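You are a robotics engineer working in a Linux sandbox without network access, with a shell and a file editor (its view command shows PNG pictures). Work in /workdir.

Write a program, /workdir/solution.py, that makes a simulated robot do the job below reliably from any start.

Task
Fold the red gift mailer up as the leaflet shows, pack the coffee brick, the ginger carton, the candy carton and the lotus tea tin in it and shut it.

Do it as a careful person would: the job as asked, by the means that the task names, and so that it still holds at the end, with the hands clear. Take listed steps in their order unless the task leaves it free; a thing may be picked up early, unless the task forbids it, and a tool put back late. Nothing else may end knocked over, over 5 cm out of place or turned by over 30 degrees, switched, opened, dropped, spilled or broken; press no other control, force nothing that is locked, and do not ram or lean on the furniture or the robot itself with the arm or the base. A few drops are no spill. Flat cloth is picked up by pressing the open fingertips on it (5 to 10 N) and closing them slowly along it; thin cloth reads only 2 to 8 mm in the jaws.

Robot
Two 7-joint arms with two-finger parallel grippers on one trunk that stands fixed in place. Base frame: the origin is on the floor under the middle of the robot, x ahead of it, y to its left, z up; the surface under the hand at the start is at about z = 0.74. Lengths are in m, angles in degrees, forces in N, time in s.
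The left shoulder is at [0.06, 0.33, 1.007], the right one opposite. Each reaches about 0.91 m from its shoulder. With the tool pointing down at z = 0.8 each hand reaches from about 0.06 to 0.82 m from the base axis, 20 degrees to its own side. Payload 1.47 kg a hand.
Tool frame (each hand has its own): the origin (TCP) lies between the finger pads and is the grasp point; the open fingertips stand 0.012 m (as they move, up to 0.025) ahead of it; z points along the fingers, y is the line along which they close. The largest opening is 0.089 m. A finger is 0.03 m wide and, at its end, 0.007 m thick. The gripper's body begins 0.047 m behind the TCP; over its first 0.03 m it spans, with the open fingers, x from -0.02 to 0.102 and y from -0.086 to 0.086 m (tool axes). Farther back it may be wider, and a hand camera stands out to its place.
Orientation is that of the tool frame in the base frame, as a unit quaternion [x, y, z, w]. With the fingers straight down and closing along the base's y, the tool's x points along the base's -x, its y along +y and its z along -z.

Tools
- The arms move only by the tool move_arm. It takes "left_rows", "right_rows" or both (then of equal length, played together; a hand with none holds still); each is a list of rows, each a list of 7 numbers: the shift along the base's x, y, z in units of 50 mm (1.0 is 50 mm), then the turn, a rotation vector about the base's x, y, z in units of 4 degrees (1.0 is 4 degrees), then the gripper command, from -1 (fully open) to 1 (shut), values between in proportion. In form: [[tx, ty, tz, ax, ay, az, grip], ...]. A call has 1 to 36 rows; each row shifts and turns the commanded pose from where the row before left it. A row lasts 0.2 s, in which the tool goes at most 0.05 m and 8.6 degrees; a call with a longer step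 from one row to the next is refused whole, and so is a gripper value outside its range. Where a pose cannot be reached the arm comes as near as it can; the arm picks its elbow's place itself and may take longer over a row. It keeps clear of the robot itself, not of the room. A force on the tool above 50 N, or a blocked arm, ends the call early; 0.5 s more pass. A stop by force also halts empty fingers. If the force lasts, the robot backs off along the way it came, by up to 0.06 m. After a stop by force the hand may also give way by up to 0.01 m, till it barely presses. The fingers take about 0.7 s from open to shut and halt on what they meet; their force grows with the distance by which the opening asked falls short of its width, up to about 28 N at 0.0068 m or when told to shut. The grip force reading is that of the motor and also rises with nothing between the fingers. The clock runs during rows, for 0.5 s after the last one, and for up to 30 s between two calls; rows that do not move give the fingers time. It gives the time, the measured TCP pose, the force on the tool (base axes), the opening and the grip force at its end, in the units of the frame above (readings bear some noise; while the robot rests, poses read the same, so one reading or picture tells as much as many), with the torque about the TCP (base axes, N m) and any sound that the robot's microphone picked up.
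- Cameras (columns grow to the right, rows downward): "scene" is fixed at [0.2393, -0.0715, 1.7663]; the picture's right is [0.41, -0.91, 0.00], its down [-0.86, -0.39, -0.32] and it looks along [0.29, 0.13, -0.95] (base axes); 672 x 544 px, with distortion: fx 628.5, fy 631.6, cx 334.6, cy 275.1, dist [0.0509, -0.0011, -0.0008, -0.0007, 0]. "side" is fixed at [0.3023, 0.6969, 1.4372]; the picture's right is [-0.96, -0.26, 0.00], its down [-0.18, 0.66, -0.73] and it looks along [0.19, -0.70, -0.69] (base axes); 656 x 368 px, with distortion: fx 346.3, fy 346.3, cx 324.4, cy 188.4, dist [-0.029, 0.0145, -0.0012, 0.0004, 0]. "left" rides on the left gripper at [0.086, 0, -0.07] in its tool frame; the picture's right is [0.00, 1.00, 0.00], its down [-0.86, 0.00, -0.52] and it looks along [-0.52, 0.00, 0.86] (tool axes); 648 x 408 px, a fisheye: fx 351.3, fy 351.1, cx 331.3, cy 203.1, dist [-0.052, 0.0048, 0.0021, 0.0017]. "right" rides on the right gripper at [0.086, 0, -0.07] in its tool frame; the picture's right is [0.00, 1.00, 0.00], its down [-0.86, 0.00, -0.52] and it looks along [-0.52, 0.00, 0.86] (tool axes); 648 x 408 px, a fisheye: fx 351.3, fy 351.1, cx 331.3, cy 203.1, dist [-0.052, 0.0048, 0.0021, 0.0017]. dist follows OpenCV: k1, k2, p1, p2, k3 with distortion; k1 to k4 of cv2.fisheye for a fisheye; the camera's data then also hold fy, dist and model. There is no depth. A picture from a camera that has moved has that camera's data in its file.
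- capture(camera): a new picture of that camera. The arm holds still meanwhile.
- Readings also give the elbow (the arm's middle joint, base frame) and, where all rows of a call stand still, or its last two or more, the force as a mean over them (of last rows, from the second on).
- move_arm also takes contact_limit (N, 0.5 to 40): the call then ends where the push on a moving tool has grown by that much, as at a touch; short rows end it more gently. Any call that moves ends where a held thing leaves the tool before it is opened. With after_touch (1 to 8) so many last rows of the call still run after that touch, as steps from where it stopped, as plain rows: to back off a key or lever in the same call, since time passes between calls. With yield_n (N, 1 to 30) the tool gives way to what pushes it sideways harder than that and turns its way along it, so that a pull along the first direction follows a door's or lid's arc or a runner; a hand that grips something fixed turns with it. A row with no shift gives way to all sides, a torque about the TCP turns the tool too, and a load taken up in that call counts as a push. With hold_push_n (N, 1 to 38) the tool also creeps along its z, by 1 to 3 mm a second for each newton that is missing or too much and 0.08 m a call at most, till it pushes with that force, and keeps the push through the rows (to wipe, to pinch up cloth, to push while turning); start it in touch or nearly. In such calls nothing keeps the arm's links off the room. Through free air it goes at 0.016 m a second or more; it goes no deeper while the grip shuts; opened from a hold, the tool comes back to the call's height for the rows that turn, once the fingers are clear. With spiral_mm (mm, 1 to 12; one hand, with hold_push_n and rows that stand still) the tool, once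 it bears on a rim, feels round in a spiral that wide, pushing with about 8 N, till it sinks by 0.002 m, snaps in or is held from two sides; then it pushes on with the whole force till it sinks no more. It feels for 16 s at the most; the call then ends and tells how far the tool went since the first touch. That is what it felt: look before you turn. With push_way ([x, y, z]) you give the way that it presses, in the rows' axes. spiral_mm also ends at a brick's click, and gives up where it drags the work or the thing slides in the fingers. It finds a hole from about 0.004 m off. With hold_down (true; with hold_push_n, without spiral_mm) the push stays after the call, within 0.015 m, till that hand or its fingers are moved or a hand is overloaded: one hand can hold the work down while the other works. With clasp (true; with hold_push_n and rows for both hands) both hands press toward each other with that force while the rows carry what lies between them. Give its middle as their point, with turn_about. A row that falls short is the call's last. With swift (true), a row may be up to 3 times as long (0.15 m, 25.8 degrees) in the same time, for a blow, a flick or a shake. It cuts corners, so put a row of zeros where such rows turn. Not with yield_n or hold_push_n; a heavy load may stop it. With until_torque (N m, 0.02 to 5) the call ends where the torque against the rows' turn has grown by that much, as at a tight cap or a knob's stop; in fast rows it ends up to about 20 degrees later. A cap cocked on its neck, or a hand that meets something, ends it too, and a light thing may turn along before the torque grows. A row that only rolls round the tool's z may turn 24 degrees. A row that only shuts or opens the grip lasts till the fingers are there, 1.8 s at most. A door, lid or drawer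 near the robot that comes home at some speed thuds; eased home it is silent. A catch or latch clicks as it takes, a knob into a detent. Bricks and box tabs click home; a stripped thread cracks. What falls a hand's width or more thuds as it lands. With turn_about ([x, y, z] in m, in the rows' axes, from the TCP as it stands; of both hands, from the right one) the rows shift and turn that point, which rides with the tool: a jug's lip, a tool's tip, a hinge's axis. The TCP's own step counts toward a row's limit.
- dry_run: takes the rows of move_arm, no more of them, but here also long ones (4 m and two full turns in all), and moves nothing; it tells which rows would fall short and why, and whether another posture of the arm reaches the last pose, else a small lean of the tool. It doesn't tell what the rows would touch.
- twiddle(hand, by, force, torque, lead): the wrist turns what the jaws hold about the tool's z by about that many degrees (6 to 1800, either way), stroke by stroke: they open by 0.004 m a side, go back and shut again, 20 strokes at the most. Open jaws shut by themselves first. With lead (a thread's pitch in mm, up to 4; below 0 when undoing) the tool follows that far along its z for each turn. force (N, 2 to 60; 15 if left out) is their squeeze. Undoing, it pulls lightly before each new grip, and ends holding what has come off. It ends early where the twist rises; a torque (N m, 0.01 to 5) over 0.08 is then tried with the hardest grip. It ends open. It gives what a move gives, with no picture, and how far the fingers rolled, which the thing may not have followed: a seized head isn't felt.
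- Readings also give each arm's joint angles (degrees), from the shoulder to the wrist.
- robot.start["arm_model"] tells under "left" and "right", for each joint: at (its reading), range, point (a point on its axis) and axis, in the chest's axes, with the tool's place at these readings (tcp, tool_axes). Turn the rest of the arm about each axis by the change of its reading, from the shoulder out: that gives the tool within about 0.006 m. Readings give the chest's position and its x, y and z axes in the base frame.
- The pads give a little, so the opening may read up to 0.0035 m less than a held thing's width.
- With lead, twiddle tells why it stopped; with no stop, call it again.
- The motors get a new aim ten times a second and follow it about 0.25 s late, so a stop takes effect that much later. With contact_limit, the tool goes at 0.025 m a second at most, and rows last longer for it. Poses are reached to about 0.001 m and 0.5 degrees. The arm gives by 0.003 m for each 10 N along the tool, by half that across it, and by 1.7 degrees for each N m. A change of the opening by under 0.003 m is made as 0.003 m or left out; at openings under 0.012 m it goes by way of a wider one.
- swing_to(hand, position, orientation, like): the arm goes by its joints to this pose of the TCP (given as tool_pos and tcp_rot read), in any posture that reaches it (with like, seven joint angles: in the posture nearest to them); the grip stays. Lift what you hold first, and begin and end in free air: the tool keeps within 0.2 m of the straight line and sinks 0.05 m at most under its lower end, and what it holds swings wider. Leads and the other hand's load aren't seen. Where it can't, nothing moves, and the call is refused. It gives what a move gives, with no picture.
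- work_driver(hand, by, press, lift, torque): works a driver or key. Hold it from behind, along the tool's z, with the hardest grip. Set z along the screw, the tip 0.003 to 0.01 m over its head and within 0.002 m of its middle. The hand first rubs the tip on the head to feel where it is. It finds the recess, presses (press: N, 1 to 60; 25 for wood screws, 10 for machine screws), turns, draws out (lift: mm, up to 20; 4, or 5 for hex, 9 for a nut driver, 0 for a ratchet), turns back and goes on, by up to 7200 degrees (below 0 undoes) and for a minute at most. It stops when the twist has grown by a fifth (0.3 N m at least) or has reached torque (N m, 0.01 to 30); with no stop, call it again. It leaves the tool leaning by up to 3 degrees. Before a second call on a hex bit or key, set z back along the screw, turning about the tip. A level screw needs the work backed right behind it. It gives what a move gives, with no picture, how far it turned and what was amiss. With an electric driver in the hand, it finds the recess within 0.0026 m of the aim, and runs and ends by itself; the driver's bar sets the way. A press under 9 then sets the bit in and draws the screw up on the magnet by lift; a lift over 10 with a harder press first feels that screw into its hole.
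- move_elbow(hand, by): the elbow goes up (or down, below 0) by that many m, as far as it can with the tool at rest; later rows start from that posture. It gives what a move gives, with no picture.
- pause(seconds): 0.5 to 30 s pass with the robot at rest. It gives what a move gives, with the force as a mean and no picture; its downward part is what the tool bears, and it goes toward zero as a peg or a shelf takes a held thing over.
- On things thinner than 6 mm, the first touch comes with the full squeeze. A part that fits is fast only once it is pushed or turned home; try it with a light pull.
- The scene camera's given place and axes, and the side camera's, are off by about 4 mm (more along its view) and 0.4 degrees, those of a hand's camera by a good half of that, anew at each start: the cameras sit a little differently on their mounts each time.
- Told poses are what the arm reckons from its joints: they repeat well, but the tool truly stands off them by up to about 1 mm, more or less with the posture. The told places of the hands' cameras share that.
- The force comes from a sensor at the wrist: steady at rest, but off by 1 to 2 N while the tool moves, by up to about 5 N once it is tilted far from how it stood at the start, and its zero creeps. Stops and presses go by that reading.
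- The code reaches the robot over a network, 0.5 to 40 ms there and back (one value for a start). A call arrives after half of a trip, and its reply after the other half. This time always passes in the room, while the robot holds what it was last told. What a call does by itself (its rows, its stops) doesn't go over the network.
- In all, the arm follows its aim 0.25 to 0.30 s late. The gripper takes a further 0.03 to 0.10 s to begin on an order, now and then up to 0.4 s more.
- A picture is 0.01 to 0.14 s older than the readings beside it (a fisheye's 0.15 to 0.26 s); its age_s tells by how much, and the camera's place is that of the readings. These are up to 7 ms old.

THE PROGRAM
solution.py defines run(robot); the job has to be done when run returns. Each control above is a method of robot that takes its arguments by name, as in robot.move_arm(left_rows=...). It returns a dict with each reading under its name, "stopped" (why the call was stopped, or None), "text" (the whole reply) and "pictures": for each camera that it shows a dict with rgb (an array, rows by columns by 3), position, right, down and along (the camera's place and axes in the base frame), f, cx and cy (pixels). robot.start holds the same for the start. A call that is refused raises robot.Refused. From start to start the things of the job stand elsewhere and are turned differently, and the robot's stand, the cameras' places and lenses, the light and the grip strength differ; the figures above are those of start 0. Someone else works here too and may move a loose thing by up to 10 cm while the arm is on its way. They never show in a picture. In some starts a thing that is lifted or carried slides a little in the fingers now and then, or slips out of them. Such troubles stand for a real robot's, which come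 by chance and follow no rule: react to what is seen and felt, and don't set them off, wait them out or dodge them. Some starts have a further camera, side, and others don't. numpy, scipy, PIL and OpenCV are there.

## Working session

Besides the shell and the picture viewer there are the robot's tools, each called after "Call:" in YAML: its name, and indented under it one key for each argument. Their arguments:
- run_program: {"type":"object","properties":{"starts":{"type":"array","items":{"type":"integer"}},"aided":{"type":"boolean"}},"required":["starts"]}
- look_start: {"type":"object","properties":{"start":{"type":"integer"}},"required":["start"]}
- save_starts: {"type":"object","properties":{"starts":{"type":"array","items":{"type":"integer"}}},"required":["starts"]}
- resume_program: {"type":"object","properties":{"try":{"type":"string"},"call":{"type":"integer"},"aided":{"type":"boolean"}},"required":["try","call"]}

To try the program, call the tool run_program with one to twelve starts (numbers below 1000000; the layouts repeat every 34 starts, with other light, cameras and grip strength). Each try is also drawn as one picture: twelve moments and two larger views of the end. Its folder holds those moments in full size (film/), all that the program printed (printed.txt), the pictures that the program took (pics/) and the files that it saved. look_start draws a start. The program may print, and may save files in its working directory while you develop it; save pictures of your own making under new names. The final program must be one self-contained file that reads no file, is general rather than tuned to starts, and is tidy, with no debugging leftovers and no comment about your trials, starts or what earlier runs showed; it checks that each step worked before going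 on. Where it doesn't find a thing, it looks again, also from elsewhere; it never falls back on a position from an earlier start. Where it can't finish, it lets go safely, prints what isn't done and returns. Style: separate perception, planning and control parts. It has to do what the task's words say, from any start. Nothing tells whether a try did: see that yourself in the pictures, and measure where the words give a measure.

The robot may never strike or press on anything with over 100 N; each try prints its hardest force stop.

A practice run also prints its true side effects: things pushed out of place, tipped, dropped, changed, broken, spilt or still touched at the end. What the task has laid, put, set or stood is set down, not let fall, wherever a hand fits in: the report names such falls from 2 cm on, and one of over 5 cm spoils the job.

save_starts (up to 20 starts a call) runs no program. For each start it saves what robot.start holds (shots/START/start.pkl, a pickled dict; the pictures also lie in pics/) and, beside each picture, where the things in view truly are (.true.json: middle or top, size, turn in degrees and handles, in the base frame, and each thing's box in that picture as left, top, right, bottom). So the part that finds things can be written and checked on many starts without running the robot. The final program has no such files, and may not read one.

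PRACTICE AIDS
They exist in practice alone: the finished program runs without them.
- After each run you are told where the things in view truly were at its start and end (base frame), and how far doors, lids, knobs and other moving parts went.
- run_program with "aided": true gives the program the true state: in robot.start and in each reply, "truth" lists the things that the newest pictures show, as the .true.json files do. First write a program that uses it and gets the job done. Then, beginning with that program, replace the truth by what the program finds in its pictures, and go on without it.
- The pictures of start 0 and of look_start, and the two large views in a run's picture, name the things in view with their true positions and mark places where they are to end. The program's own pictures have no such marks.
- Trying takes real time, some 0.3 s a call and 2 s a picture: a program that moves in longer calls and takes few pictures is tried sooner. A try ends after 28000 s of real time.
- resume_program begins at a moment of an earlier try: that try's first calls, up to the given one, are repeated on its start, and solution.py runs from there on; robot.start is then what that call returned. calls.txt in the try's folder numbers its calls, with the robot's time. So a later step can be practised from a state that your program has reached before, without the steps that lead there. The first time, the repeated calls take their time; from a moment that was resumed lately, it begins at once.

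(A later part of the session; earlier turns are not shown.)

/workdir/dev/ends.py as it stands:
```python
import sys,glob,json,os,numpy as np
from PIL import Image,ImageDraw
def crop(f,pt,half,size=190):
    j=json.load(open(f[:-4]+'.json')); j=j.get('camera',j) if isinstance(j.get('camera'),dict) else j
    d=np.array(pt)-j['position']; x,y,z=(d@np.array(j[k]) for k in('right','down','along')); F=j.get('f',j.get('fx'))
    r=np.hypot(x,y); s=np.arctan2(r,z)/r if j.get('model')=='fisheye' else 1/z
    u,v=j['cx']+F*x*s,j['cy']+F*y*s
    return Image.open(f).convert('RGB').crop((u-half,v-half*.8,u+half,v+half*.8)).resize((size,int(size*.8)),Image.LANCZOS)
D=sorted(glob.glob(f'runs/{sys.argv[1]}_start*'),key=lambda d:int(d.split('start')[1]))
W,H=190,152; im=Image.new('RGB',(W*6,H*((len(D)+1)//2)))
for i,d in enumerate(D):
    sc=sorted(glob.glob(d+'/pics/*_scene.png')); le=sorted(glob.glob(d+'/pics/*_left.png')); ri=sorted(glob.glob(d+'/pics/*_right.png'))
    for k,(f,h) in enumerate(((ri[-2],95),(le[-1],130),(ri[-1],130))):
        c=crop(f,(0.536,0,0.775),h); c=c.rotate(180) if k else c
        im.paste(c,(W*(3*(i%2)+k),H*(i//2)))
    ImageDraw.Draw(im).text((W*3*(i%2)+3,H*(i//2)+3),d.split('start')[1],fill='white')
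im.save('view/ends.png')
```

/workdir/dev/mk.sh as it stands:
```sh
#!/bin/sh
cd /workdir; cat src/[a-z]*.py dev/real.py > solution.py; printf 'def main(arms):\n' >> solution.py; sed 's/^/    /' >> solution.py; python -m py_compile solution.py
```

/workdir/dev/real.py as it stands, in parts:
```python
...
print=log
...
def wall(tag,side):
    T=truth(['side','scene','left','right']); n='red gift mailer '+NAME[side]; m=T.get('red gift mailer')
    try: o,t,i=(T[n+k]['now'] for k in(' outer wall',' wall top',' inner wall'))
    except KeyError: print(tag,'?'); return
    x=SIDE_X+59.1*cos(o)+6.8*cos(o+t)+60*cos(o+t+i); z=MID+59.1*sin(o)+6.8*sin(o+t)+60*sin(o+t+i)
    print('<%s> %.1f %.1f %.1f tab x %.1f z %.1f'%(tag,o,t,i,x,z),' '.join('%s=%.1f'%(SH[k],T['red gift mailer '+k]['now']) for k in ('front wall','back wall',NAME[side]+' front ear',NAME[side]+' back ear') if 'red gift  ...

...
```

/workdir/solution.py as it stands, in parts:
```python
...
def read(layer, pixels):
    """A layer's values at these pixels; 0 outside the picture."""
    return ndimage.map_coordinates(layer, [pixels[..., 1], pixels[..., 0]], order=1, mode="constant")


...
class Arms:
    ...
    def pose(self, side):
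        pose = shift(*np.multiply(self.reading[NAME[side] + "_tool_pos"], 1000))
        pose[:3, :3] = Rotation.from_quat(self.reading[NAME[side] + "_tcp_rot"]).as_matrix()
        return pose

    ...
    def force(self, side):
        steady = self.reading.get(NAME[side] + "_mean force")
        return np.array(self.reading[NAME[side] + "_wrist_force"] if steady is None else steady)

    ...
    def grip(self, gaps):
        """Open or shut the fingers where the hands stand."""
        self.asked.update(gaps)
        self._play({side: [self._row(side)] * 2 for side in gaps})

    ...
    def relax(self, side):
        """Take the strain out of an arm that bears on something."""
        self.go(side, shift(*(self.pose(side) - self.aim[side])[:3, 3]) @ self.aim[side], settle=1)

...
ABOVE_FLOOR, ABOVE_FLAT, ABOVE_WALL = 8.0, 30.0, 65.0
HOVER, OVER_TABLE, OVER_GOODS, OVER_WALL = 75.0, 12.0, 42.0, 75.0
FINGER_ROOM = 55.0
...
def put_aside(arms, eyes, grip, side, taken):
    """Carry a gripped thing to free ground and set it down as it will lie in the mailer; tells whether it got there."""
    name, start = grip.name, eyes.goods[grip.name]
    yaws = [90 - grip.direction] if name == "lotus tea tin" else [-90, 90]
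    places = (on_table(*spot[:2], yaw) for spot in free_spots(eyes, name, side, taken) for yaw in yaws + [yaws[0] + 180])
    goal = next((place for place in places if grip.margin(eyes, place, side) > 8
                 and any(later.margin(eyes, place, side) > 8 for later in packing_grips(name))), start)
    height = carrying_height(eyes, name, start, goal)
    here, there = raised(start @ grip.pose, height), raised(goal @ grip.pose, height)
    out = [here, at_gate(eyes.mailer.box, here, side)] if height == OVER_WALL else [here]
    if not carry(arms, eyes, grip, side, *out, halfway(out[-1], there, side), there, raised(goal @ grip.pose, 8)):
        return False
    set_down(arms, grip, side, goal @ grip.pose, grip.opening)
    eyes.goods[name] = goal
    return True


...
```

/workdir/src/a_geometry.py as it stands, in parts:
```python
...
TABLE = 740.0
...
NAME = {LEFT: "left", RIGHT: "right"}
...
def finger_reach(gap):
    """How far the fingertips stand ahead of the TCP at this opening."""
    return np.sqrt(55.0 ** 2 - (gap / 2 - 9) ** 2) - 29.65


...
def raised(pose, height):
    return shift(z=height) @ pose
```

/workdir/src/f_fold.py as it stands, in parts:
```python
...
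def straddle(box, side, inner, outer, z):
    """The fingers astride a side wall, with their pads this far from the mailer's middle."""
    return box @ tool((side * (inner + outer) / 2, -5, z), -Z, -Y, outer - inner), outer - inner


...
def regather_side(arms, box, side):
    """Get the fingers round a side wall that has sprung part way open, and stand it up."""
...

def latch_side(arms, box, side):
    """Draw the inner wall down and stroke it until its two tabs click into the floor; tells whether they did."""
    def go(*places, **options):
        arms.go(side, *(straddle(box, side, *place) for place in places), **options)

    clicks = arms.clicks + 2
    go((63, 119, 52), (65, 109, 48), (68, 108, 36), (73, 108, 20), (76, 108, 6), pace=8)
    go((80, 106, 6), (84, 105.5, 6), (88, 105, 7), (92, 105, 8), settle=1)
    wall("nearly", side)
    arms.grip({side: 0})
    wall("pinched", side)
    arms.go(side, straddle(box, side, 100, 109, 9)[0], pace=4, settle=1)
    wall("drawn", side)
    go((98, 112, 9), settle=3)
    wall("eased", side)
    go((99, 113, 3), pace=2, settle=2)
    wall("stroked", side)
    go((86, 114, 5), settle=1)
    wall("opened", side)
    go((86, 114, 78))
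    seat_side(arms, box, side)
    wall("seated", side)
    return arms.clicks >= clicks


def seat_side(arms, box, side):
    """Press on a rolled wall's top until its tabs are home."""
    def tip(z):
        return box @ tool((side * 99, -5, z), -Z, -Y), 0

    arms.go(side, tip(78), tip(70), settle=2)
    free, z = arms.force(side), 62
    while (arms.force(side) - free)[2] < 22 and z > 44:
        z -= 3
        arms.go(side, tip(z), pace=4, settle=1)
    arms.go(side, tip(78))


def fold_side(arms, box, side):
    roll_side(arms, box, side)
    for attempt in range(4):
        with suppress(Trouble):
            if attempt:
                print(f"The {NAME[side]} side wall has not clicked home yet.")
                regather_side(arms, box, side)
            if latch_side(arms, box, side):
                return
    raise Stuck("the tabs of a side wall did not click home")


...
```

```bash
cd /workdir && sed -n '/^def main/,$p' runs/101_start178/solution.py && python - <<'EOF'
import re
p='src/d_goods.py'; s=open(p).read()
s=s.replace("HOVER, OVER_TABLE, OVER_GOODS, OVER_WALL = 75.0, 12.0, 42.0, 75.0","HOVER, OVER_TABLE, OVER_GOODS, OVER_WALL = 75.0, 25.0, 46.0, 75.0")
s=s.replace("there, raised(goal @ grip.pose, 8)):","there, raised(goal @ grip.pose, OVER_TABLE)):")
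open(p,'w').write(s)
p='src/f_fold.py'; s=open(p).read()
a=s.index("def latch_side("); b=s.index("def seat_side(")
s=s[:a]+'''def stroke_lightly(arms, box, side):
    """Pinch a rolled wall low down and ease its inner panel toward the slots."""
    def go(*places, **options):
        arms.go(side, *(straddle(box, side, *place) for place in places), **options)

    go((76, 108, 6), pace=8)
    go((80, 106, 6), (84, 105.5, 6), (88, 105, 7), (92, 105, 8), settle=1)
    wall("nearly", side)
    arms.grip({side: 0})
    wall("pinched", side)
    arms.go(side, straddle(box, side, 100, 109, 9)[0], pace=4, settle=1)
    wall("drawn", side)
    go((98, 112, 9), settle=3)
    wall("eased", side)
    go((99, 113, 3), pace=2, settle=2)
    wall("stroked", side)
    go((86, 114, 5), settle=1)


def stroke_firmly(arms, box, side):
    """Pinch a rolled wall higher up and drag the pads down it, which bends its top creases further."""
    closing = ((80, 106), (84, 105.5), (88, 105), (92, 105))
    arms.go(side, *(straddle(box, side, *pads, 20) for pads in closing), settle=1)
    arms.grip({side: 0})
    wall("pinched", side)
    for z in range(17, -14, -3):
        if arms.pose(side)[2, 3] < TABLE + 4 + finger_reach(9) or arms.force(side)[2] > 40:
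            break
        arms.go(side, straddle(box, side, 95.5, 104.5, z)[0], pace=3, settle=1)
        wall("push %d" % z, side)
    arms.relax(side)
    arms.go(side, straddle(box, side, 86, 114, 12), settle=1)


def latch_side(arms, box, side, stroke):
    """Draw the inner wall down and stroke it until its two tabs click into the floor; tells whether they did."""
    clicks = arms.clicks + 2
    closing = ((63, 119, 52), (65, 109, 48), (68, 108, 36), (73, 108, 20))
    arms.go(side, *(straddle(box, side, *place) for place in closing), pace=8)
    stroke(arms, box, side)
    wall("opened", side)
    arms.go(side, straddle(box, side, 86, 114, 78))
    seat_side(arms, box, side)
    wall("seated", side)
    return arms.clicks >= clicks


'''+s[b:]
s=s.replace('''    for attempt in range(4):
        with suppress(Trouble):
            if attempt:
                print(f"The {NAME[side]} side wall has not clicked home yet.")
                regather_side(arms, box, side)
            if latch_side(arms, box, side):''','''    for attempt, stroke in enumerate((stroke_lightly, stroke_firmly, stroke_lightly, stroke_firmly)):
        with suppress(Trouble):
            if attempt:
                print(f"The {NAME[side]} side wall has not clicked home yet.")
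                regather_side(arms, box, side)
            if latch_side(arms, box, side, stroke):''')
open(p,'w').write(s)
EOF
grep -n "def finger_reach" -A6 src/a_geometry.py; grep -n "^def tool" -A10 src/a_geometry.py; grep -n "OVER_TABLE\|OVER_GOODS" src/*.py
{ cat dev/wall178.txt; cat <<'EOF'
for attempt, stroke in enumerate((stroke_lightly, stroke_firmly, stroke_lightly, stroke_firmly)):
    try:
        if attempt:
            regather_side(arms, box, side)
        if latch_side(arms, box, side, stroke):
            print('ok', attempt); break
    except Trouble as t:
        print('trouble', t)
EOF
} | sh dev/mk.sh; grep -l "has not clicked" runs/09[0-3]*/printed.txt runs/08*/printed.txt 2>/dev/null
```

```text
def main(arms):
    side=RIGHT
    local=tool((side*(SIDE_X-4-43),-5,62),leaning(0),-Y,56,(0,side*(28+7)))
    b=arms.pose(side)@inverse(local); box=on_table(b[0,3],b[1,3],yaw_of(b))
    eyes.mailer=Mailer(box,{'front':89,'back':89})
    arms.asked[RIGHT]=56
    def go(*places, **options):
        arms.go(side, *(straddle(box, side, *place) for place in places), **options)
    wall('start',side)
    go((63, 119, 52), (65, 109, 48), (68, 108, 36), (73, 108, 20), pace=8)
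    go((80, 106, 20), (84, 105.5, 20), (88, 105, 20), (92, 105, 20), settle=1)
    wall('nearly',side)
    arms.grip({side:0}); wall('pinched',side)
    for z in range(17,-8,-3):
        arms.go(side, straddle(box, side, 95.5, 104.5, z)[0], pace=3, settle=1); wall('push %d'%z,side)
        if arms.force(side)[2]>36: break
    arms.relax(side); wall('relaxed',side)
    go((86,114,12),settle=1); wall('opened',side)
    go((86,114,78)); seat_side(arms,box,side); wall('seated',side)
177:def finger_reach(gap):
178-    """How far the fingertips stand ahead of the TCP at this opening."""
179-    return np.sqrt(55.0 ** 2 - (gap / 2 - 9) ** 2) - 29.65
180-
181-
182-def tool(point, along, camera, gap=0.0, offset=(0.0, 0.0)):
183-    """The tool pose whose fingers run along a direction, with the hand's camera toward another.
182:def tool(point, along, camera, gap=0.0, offset=(0.0, 0.0)):
183-    """The tool pose whose fingers run along a direction, with the hand's camera toward another.
184-
185-    The given point is where the fingertips' middle goes, or the spot at an offset from it.
186-    """
187-    z = unit(along)
188-    x = unit(np.asarray(camera, float) - z * np.dot(camera, z))
189-    pose = shift(*point)
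190-    pose[:3, :3] = np.stack([x, np.cross(z, x), z], axis=1)
191-    return pose @ shift(-offset[0], -offset[1], -finger_reach(gap))
192-
src/d_goods.py:10:HOVER, OVER_TABLE, OVER_GOODS, OVER_WALL = 75.0, 25.0, 46.0, 75.0
src/d_goods.py:156:    return OVER_WALL if eyes.mailer.distance(poses[0]) < FINGER_ROOM else OVER_GOODS if crosses else OVER_TABLE
src/d_goods.py:219:    if not carry(arms, eyes, grip, side, *out, halfway(out[-1], there, side), there, raised(goal @ grip.pose, OVER_TABLE)):
src/f_pack.py:63:    gate = raised(gate, max(height, OVER_GOODS))
runs/093_start178/printed.txt
```

Call:
resume_program:
  try: "093_start178"
  call: 182
  aided: true

```text
start 178: the program ran to its end; ended at 331 s after 130 calls; force stops 0; side effects: tet box left front ear is still touched; tet box left back ear is still touched; picture: runs/105_start178/film.png
truly, at the start (base frame, m): red gift mailer middle [0.435, -0.037, 0.741], turned -74.0 degrees; coffee brick middle [0.538, 0.24, 0.753], turned 75.0 degrees; red gift mailer inside top [0.439, -0.036, 0.743], turned -74.0 degrees; ginger carton middle [0.363, 0.327, 0.752], turned 137.0 degrees; candy carton middle [0.393, -0.432, 0.751], turned -28.0 degrees; lotus tea tin middle [0.554, -0.465, 0.753], turned 123.0 degrees; red gift mailer left back ear middle [0.486, 0.109, 0.741], turned to 0.0 degrees (shut 90.0, open 0.0); red gift mailer left outer wall middle [0.399, 0.091, 0.741], turned to -0.0 degrees (shut 90.0, open 0.0); red gift mailer left wall top middle [0.39, 0.122, 0.741], turned to 0.0 degrees (shut 90.0, open 0.0); red gift mailer left inner wall middle [0.381, 0.153, 0.741], turned to 0.0 degrees (shut 90.0, open 0.0); red gift mailer left lid wing middle [0.577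, 0.121, 0.741], turned to 0.0 degrees (shut 90.0, open 0.0); red gift mailer back wall middle [0.522, -0.013, 0.741], turned to -0.0 degrees (shut 90.0, open 0.0); red gift mailer left front ear middle [0.316, 0.061, 0.741], turned to -0.0 degrees (shut 90.0, open 0.0); red gift mailer right front ear middle [0.385, -0.183, 0.741], turned to -0.0 degrees (shut 90.0, open 0.0); red gift mailer right inner wall middle [0.49, -0.228, 0.741], turned to 0.0 degrees (shut 90.0, open 0.0); red gift mailer right wall top middle [0.481, -0.197, 0.741], turned to 0.0 degrees (shut 90.0, open 0.0)
truly, at the end (base frame, m): red gift mailer middle [0.489, 0.003, 0.742], turned -91.0 degrees; coffee brick middle [0.576, 0.305, 0.753], turned 90.0 degrees; red gift mailer inside top [0.493, 0.003, 0.743], turned -91.0 degrees; ginger carton middle [0.363, 0.327, 0.752], turned 137.0 degrees; candy carton middle [0.393, -0.432, 0.751], turned -28.0 degrees; lotus tea tin middle [0.554, -0.465, 0.753], turned 123.0 degrees; red gift mailer left back ear middle [0.523, 0.103, 0.769], turned to 90.0 degrees (shut 90.0, open 0.0); red gift mailer left front ear middle [0.456, 0.103, 0.769], turned to 90.0 degrees (shut 90.0, open 0.0); red gift mailer right wall top middle [0.488, -0.097, 0.801], turned to 85.2 degrees (shut 90.0, open 0.0); red gift mailer left outer wall middle [0.49, 0.136, 0.742], turned to 0.7 degrees (shut 90.0, open 0.0); red gift mailer right inner wall middle [0.488, -0.093, 0.772], turned to 94.1 degrees (shut 90.0, open 0.0); red gift mailer right outer wall middle [0.488, -0.101, 0.771], turned to 89.6 degrees (shut 90.0, open 0.0); red gift mailer left wall top middle [0.49, 0.169, 0.742], turned to 0.5 degrees (shut 90.0, open 0.0); red gift mailer right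 lid wing middle [0.555, -0.111, 0.86], turned to 0.9 degrees (shut 90.0, open 0.0); red gift mailer right back ear middle [0.521, -0.097, 0.769], turned to 89.5 degrees (shut 90.0, open 0.0); red gift mailer left inner wall middle [0.491, 0.201, 0.743], turned to 0.1 degrees (shut 90.0, open 0.0)
truly, parts that move: red gift mailer left back ear turns from 90 (shut) to 0 (open) degrees: 0 at the start, 0 to 91.5 on the way, 90 at the end; red gift mailer left outer wall turns from 90 (shut) to 0 (open) degrees: -0 at the start, -0 to 0.9 on the way, 0.7 at the end; red gift mailer left wall top turns from 90 (shut) to 0 (open) degrees: 0 at the start, 0 to 0.5 on the way, 0.5 at the end; red gift mailer left inner wall turns from 90 (shut) to 0 (open) degrees: 0 at the start, 0 to 0.1 on the way, 0.1 at the end; red gift mailer left lid wing turns from 90 (shut) to 0 (open) degrees: 0 at the start, 0 to 0.1 on the way, 0.1 at the end; red gift mailer back wall turns from 90 (shut) to 0 (open) degrees: -0 at the start, -0 to -0 on the way, -0 at the end; red gift mailer left front ear turns from 90 (shut) to 0 (open) degrees: -0 at the start, -0 to 91.6 on the way, 90 at the end; red gift mailer right front ear turns from 90 (shut) to 0 (open) degrees: -0 at the start, -0 to 91 on the way, 89.5 at the end
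```

```bash
cd /workdir; cat $(ls -d runs/*_start178|tail -1)/log.txt | cut -c1-200
```

```text
<start> 90.1 68.8 21.9 tab x 36.9 z 62.1 rf=89.7 rb=89.6 ([0.489, 0.003, 0.741], 0) F [ 0.8 -0.3  2.5] w 55.8 tip [91.5 -5.  63.5] clicks 0
<nearly> 89.7 69.7 106.0 tab x 92.4 z 3.0 F=90.8 rf=89.6 rb=89.6 ([0.489, 0.004, 0.743], 1) F [ 0.1 -1.6 -1.2] w 13.7 tip [98.4 -5.7  5.9] clicks 0
<pinched> 90.0 69.4 110.7 tab x 97.0 z 2.8 rf=89.6 rb=89.6 ([0.489, 0.005, 0.742], 0) F [-0.3 -2.7 -1.1] w 9.4 tip [99.5 -5.8  5.5] clicks 0
<drawn> 90.0 68.8 111.3 tab x 97.1 z 2.9 rf=89.6 rb=89.6 ([0.489, 0.001, 0.744], 1) F [-0.5  2.6 -2.1] w 9.4 tip [103.5  -5.5   8. ] clicks 0
<eased> 90.0 68.5 111.3 tab x 96.8 z 2.9 rf=89.6 rb=89.6 ([0.489, 0.002, 0.742], 1) F [-0.3  1.6 -0.6] w 14.8 tip [105.   -5.2   7.8] clicks 0
<stroked> 90.0 68.8 111.2 tab x 97.0 z 2.9 rf=89.6 rb=89.6 ([0.489, 0.002, 0.741], 0) F [-0.5  2.5  1.3] w 14.8 tip [105.2  -5.1   3.7] clicks 0
<opened> 89.1 65.2 102.8 tab x 84.7 z 4.9 rf=89.5 rb=89.5 ([0.489, 0.002, 0.742], 0) F [ 0.3  0.8 -0.3] w 28.1 tip [99.8 -5.3  4.9] clicks 0
<seated> 45.2 43.9 56.4 tab x 95.6 z 84.1 rf=89.3 rb=87.6 ([0.489, 0.005, 0.742], 0) F [ 0.8 -1.9  2.1] w 7.0 tip [100.1  -4.7  77.8] clicks 0
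<pinched> 90.3 64.5 115.3 tab x 96.9 z 3.3 rf=89.8 rb=89.8 ([0.489, 0.005, 0.742], 0) F [-0.6 -3.   0.1] w 9.4 tip [99.3 -4.3 19.5] clicks 0
<push 17> 90.2 64.3 115.5 tab x 97.0 z 3.4 rf=89.8 rb=89.8 ([0.489, 0.005, 0.742], 0) F [-0.1 -1.7  3.7] w 9.4 tip [99.6 -4.7 19.5] clicks 0
<push 14> 90.3 64.3 115.5 tab x 97.0 z 3.4 rf=89.8 rb=89.8 ([0.489, 0.005, 0.741], 0) F [-3.  -4.8 10.2] w 9.4 tip [99.4 -4.7 19.4] clicks 0
<push 11> 90.3 64.3 115.5 tab x 97.0 z 3.4 rf=89.8 rb=89.8 ([0.489, 0.005, 0.741], 0) F [-3.2 -5.4 15.8] w 9.4 tip [99.4 -4.7 19.4] clicks 0
<push 8> 90.3 64.3 115.5 tab x 97.0 z 3.4 rf=89.8 rb=89.8 ([0.489, 0.005, 0.741], 0) F [-5.2 -7.4 21.7] w 9.4 tip [99.4 -4.7 19.4] clicks 0
<push 5> 90.3 64.4 115.4 tab x 96.9 z 3.4 rf=89.8 rb=89.8 ([0.489, 0.005, 0.741], 0) F [-6.9 -9.9 28.1] w 9.4 tip [99.3 -4.7 19.4] clicks 0
<push 2> 90.4 65.1 114.7 tab x 96.9 z 3.3 rf=89.9 rb=89.9 ([0.489, 0.005, 0.741], 0) F [ -8.6 -12.   33.8] w 9.4 tip [99.3 -4.7 19.3] clicks 0
<push -1> 90.3 67.2 112.8 tab x 97.0 z 3.1 rf=89.8 rb=89.8 ([0.489, 0.005, 0.741], 0) F [ -8.3 -13.1  35.9] w 9.4 tip [99.4 -3.9 17.3] clicks 0
<push -4> 90.3 68.7 111.3 tab x 97.0 z 2.9 rf=89.8 rb=89.8 ([0.489, 0.005, 0.741], 0) F [ -8.2 -13.   35.7] w 9.4 tip [99.2 -3.2 14.5] clicks 0
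<push -7> 90.3 70.2 109.9 tab x 97.0 z 2.7 rf=89.8 rb=89.8 ([0.489, 0.005, 0.741], 0) F [ -7.3 -13.7  36.1] w 9.4 tip [99.2 -2.5 11.3] clicks 0
<push -10> 90.3 71.7 108.4 tab x 96.9 z 2.6 rf=89.8 rb=89.8 ([0.489, 0.005, 0.741], 0) F [ -6.2 -12.8  36.6] w 9.4 tip [99.  -2.2  8.6] clicks 0
<push -13> 90.3 73.3 106.9 tab x 97.0 z 2.4 rf=89.8 rb=89.8 ([0.489, 0.005, 0.741], 0) F [ -5.5 -12.9  36. ] w 9.4 tip [99.4 -1.8  6.1] clicks 0
<opened> 89.8 72.2 106.8 tab x 95.8 z 2.6 rf=89.6 rb=89.6 ([0.489, 0.003, 0.742], 0) F [-0.3  0.2  0. ] w 28.1 tip [100.   -5.6  12.2] clicks 0
KEYS [('heard', 'click, click')]
   >> 328.2 heard: click, click
<seated> 89.6 85.2 94.1 tab x 95.8 z 1.1 rf=89.5 rb=89.5 ([0.489, 0.003, 0.742], 0) F [-0.2  0.2 -0.2] w 0.0 tip [98.9 -5.6 77.8] clicks 2
ok 1
```

```bash
cd /workdir && python dev/final.py && python -m py_compile solution.py && cp solution.py old/final_v5.py && cp -r src old/src11 && diff old/final_v4.py solution.py; sed -n 1,103p src/f_pack.py
```

```text
undefined set() unused {'run'}
lines 2080 longest 124
939c939
< HOVER, OVER_TABLE, OVER_GOODS, OVER_WALL = 75.0, 12.0, 42.0, 75.0
---
> HOVER, OVER_TABLE, OVER_GOODS, OVER_WALL = 75.0, 25.0, 46.0, 75.0
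1146c1146
<     if not carry(arms, eyes, grip, side, *out, halfway(out[-1], there, side), there, raised(goal @ grip.pose, 8)):
---
>     if not carry(arms, eyes, grip, side, *out, halfway(out[-1], there, side), there, raised(goal @ grip.pose, OVER_TABLE)):
1636,1637c1636,1637
< def latch_side(arms, box, side):
<     """Draw the inner wall down and stroke it until its two tabs click into the floor; tells whether they did."""
---
> def stroke_lightly(arms, box, side):
>     """Pinch a rolled wall low down and ease its inner panel toward the slots."""
1641,1642c1641
<     clicks = arms.clicks + 2
<     go((63, 119, 52), (65, 109, 48), (68, 108, 36), (73, 108, 20), (76, 108, 6), pace=8)
---
>     go((76, 108, 6), pace=8)
1649c1648,1669
<     go((86, 114, 78))
---
> 
> 
> def stroke_firmly(arms, box, side):
>     """Pinch a rolled wall higher up and drag the pads down it, which bends its top creases further."""
>     closing = ((80, 106), (84, 105.5), (88, 105), (92, 105))
>     arms.go(side, *(straddle(box, side, *pads, 20) for pads in closing), settle=1)
>     arms.grip({side: 0})
>     for z in range(17, -14, -3):
>         if arms.pose(side)[2, 3] < TABLE + 4 + finger_reach(9) or arms.force(side)[2] > 40:
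>             break
>         arms.go(side, straddle(box, side, 95.5, 104.5, z)[0], pace=3, settle=1)
>     arms.relax(side)
>     arms.go(side, straddle(box, side, 86, 114, 12), settle=1)
> 
> 
> def latch_side(arms, box, side, stroke):
>     """Draw the inner wall down and stroke it until its two tabs click into the floor; tells whether they did."""
>     clicks = arms.clicks + 2
>     closing = ((63, 119, 52), (65, 109, 48), (68, 108, 36), (73, 108, 20))
>     arms.go(side, *(straddle(box, side, *place) for place in closing), pace=8)
>     stroke(arms, box, side)
>     arms.go(side, straddle(box, side, 86, 114, 78))
1669c1689
<     for attempt in range(4):
---
>     for attempt, stroke in enumerate((stroke_lightly, stroke_firmly, stroke_lightly, stroke_firmly)):
1674c1694
<             if latch_side(arms, box, side):
---
>             if latch_side(arms, box, side, stroke):


# ======================================================================================
# Planning: packing
# ======================================================================================

# Where the goods go on the mailer's floor, in an order that leaves the fingers room.
SLOTS = {
    "coffee brick": (-34.5, -24.5),
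    "candy carton": (48.5, -17.5),
    "ginger carton": (38.5, 30.5),
    "lotus tea tin": (-48.0, 29.5),
}


def slot(box, name):
    return box @ shift(*SLOTS[name], CARD)


def in_slot(box, grip, side):
    """The tool pose that holds one of the goods in its slot."""
    direction = 180 + 90 * side if grip.name == "candy carton" else 0
    return slot(box, grip.name) @ turn(Z, direction - grip.direction) @ grip.pose


def shift_mailer(arms, eyes, goal, side):
    """Look at the tray, take it by a side wall and slide it to a place."""
    watch = before(eyes.mailer.box, side)
    arms.go(side, halfway(arms.aim[side], watch, side))
    arms.stand({side: watch})
    take_side(arms, eyes.find_mailer(eyes.look(side, scene=True), {"lid": 4}).box, side)
    draw_mailer(arms, eyes, goal, side)
    arms.go(side, before(goal, side))
    note("shifted", ["side", "scene"]); inbox()


def make_room(arms, eyes, name):
    """Draw the tray away from one of the goods if that lies against it; tells whether it did."""
    if not 0 < eyes.mailer.distance(eyes.goods[name]) < FINGER_ROOM:
        return False
    away = -FINGER_ROOM * unit(eyes.mailer.way_to(eyes.goods[name]))
    shift_mailer(arms, eyes, eyes.mailer.box @ shift(*away), RIGHT if away[0] > 0 else LEFT)
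    return True


def look_inside(arms, eyes, name, side):
    """Look into the mailer; tells whether one of the goods lies in its slot."""
    stand = eyes.mailer.box @ tool((side * 100, -20, 175), leaning(side * 35), -side * X)
    arms.go(side, (halfway(arms.aim[side], stand, side), 0), stand, settle=1)
    views = eyes.look(side)
    note("put " + name, [NAME[side]]); inbox()
    return eyes.sees_packed(name, views)


def put_in(arms, eyes, grip, side):
    """Carry a gripped thing round the lid and set it in its slot; tells whether it lies there."""
    name, box, start = grip.name, eyes.mailer.box, arms.aim[side]
    x, y, z = apply(inverse(box), start[:3, 3])
    outside = moved_to(start, apply(box, (side * max(side * x, 290), min(y, 120), z)))
    gate = at_gate(box, moved_to(in_slot(box, grip, side), start[:3, 3]), side)
    height = carrying_height(eyes, name, start, outside, gate)
    way = [raised(pose, height) for pose in (start, outside, halfway(outside, gate, side), gate)]
    gate = raised(gate, max(height, OVER_GOODS))
    if not carry(arms, eyes, grip, side, *way, gate):
        return False
    slide = slide_in_hand(eyes.look(side), name, arms.pose(side), inverse(grip.pose))
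    inhand(grip, side)
    box = eyes.find_mailer(eyes.look(-side, scene=True), {"lid": 4}).box
    goal = shift(*-slide * unit(in_slot(box, grip, side)[:3, 0] * (1, 1, 0))) @ in_slot(box, grip, side)
    above = raised(goal, OVER_WALL - CARD)
    if not carry(arms, eyes, grip, side, raised(gate, above[2, 3] - gate[2, 3]), above, raised(goal, 30)):
        return False
    set_down(arms, grip, side, goal, grip.width + 6)
    eyes.goods[name] = slot(box, name)
    return look_inside(arms, eyes, name, side)


def try_packing(arms, eyes, name, side):
    """Take one of the goods and put it in, or else bring it where it can be taken; tells whether it is in the mailer."""
    gate = eyes.mailer.box @ tool((side * 300, -60, 160), -Z, side * -0.5 * X - Y)
    arms.go(side, halfway(arms.aim[side], gate, side))
    arms.stand({side: gate})
    if eyes.mailer.distance(eyes.goods[name]) > 0:
        grip = take(arms, eyes, packing_grips(name), side)
        if grip is None:
            require(make_room(arms, eyes, name) or park(arms, eyes, name, ground_needed(TRAY, TRAY)),
                    f"no grip fits the {name}")
            return False
        if put_in(arms, eyes, grip, side):
            return True
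    recover(arms, eyes, name, side)
    return eyes.mailer.distance(eyes.goods[name]) == 0


def pack(arms, eyes, name):
    for _ in range(6):
        side = side_of(eyes.goods[name])
        packed = try_packing(arms, eyes, name, side)
        above, watch = raised(arms.aim[side], 40), before(eyes.mailer.box, side)
        arms.go(side, above, halfway(above, watch, side), watch)
        if packed:
            return
    raise Trouble(f"the {name} could not be packed")
```

```bash
cd /workdir && cp old/final_v4.py solution.py && python -m py_compile solution.py && for d in runs/092_* runs/093_*; do cmp -s solution.py $d/solution.py && echo -n "same " || echo -n "DIFFERENT "; echo "$d: $(tail -1 $d/printed.txt | cut -c1-110)"; done; python dev/ends.py 093
```

```text
same runs/092_start156: The mailer is folded, packed and shut.
same runs/092_start157: The mailer is folded, packed and shut.
same runs/092_start158: The mailer is folded, packed and shut.
same runs/092_start159: The mailer is folded, packed and shut.
same runs/092_start160: The mailer is folded, packed and shut.
same runs/092_start161: The mailer is folded, packed and shut.
same runs/092_start162: The mailer is folded, packed and shut.
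same runs/092_start163: The mailer is folded, packed and shut.
same runs/092_start164: The mailer is folded, packed and shut.
same runs/092_start165: The mailer is folded, packed and shut.
same runs/092_start166: The mailer is folded, packed and shut.
same runs/092_start168: The mailer is folded, packed and shut.
same runs/093_start169: The mailer is folded, packed and shut.
same runs/093_start170: The mailer is folded, packed and shut.
same runs/093_start171: The mailer is folded, packed and shut.
same runs/093_start172: The mailer is folded, packed and shut.
same runs/093_start173: The mailer is folded, packed and shut.
same runs/093_start174: The mailer is folded, packed and shut.
same runs/093_start175: The mailer is folded, packed and shut.
same runs/093_start176: The mailer is folded, packed and shut.
same runs/093_start177: The mailer is folded, packed and shut.
same runs/093_start178: Not done: fold the right side wall; fold the left side wall; pack the coffee brick; pack the candy carton; pac
same runs/093_start179: The mailer is folded, packed and shut.
same runs/093_start180: The mailer is folded, packed and shut.
```

View /workdir/view/ends.png

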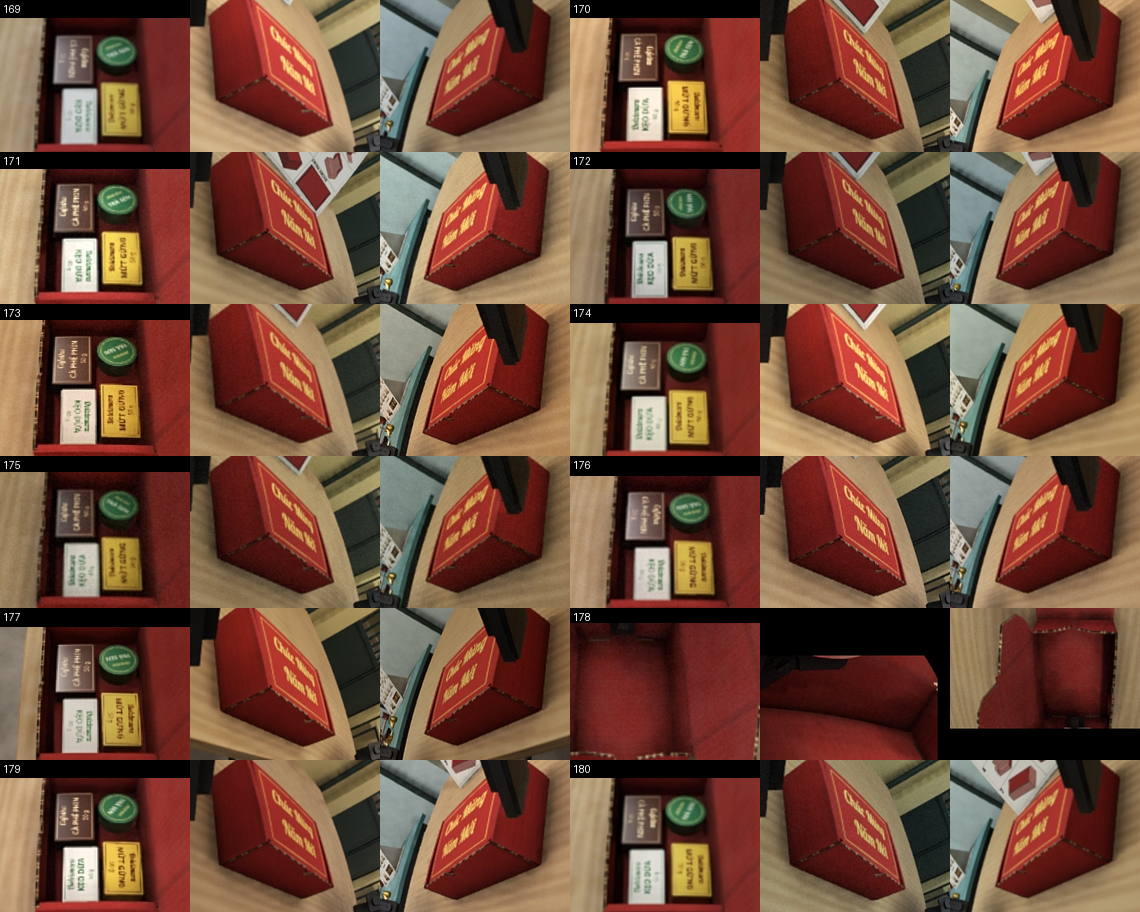

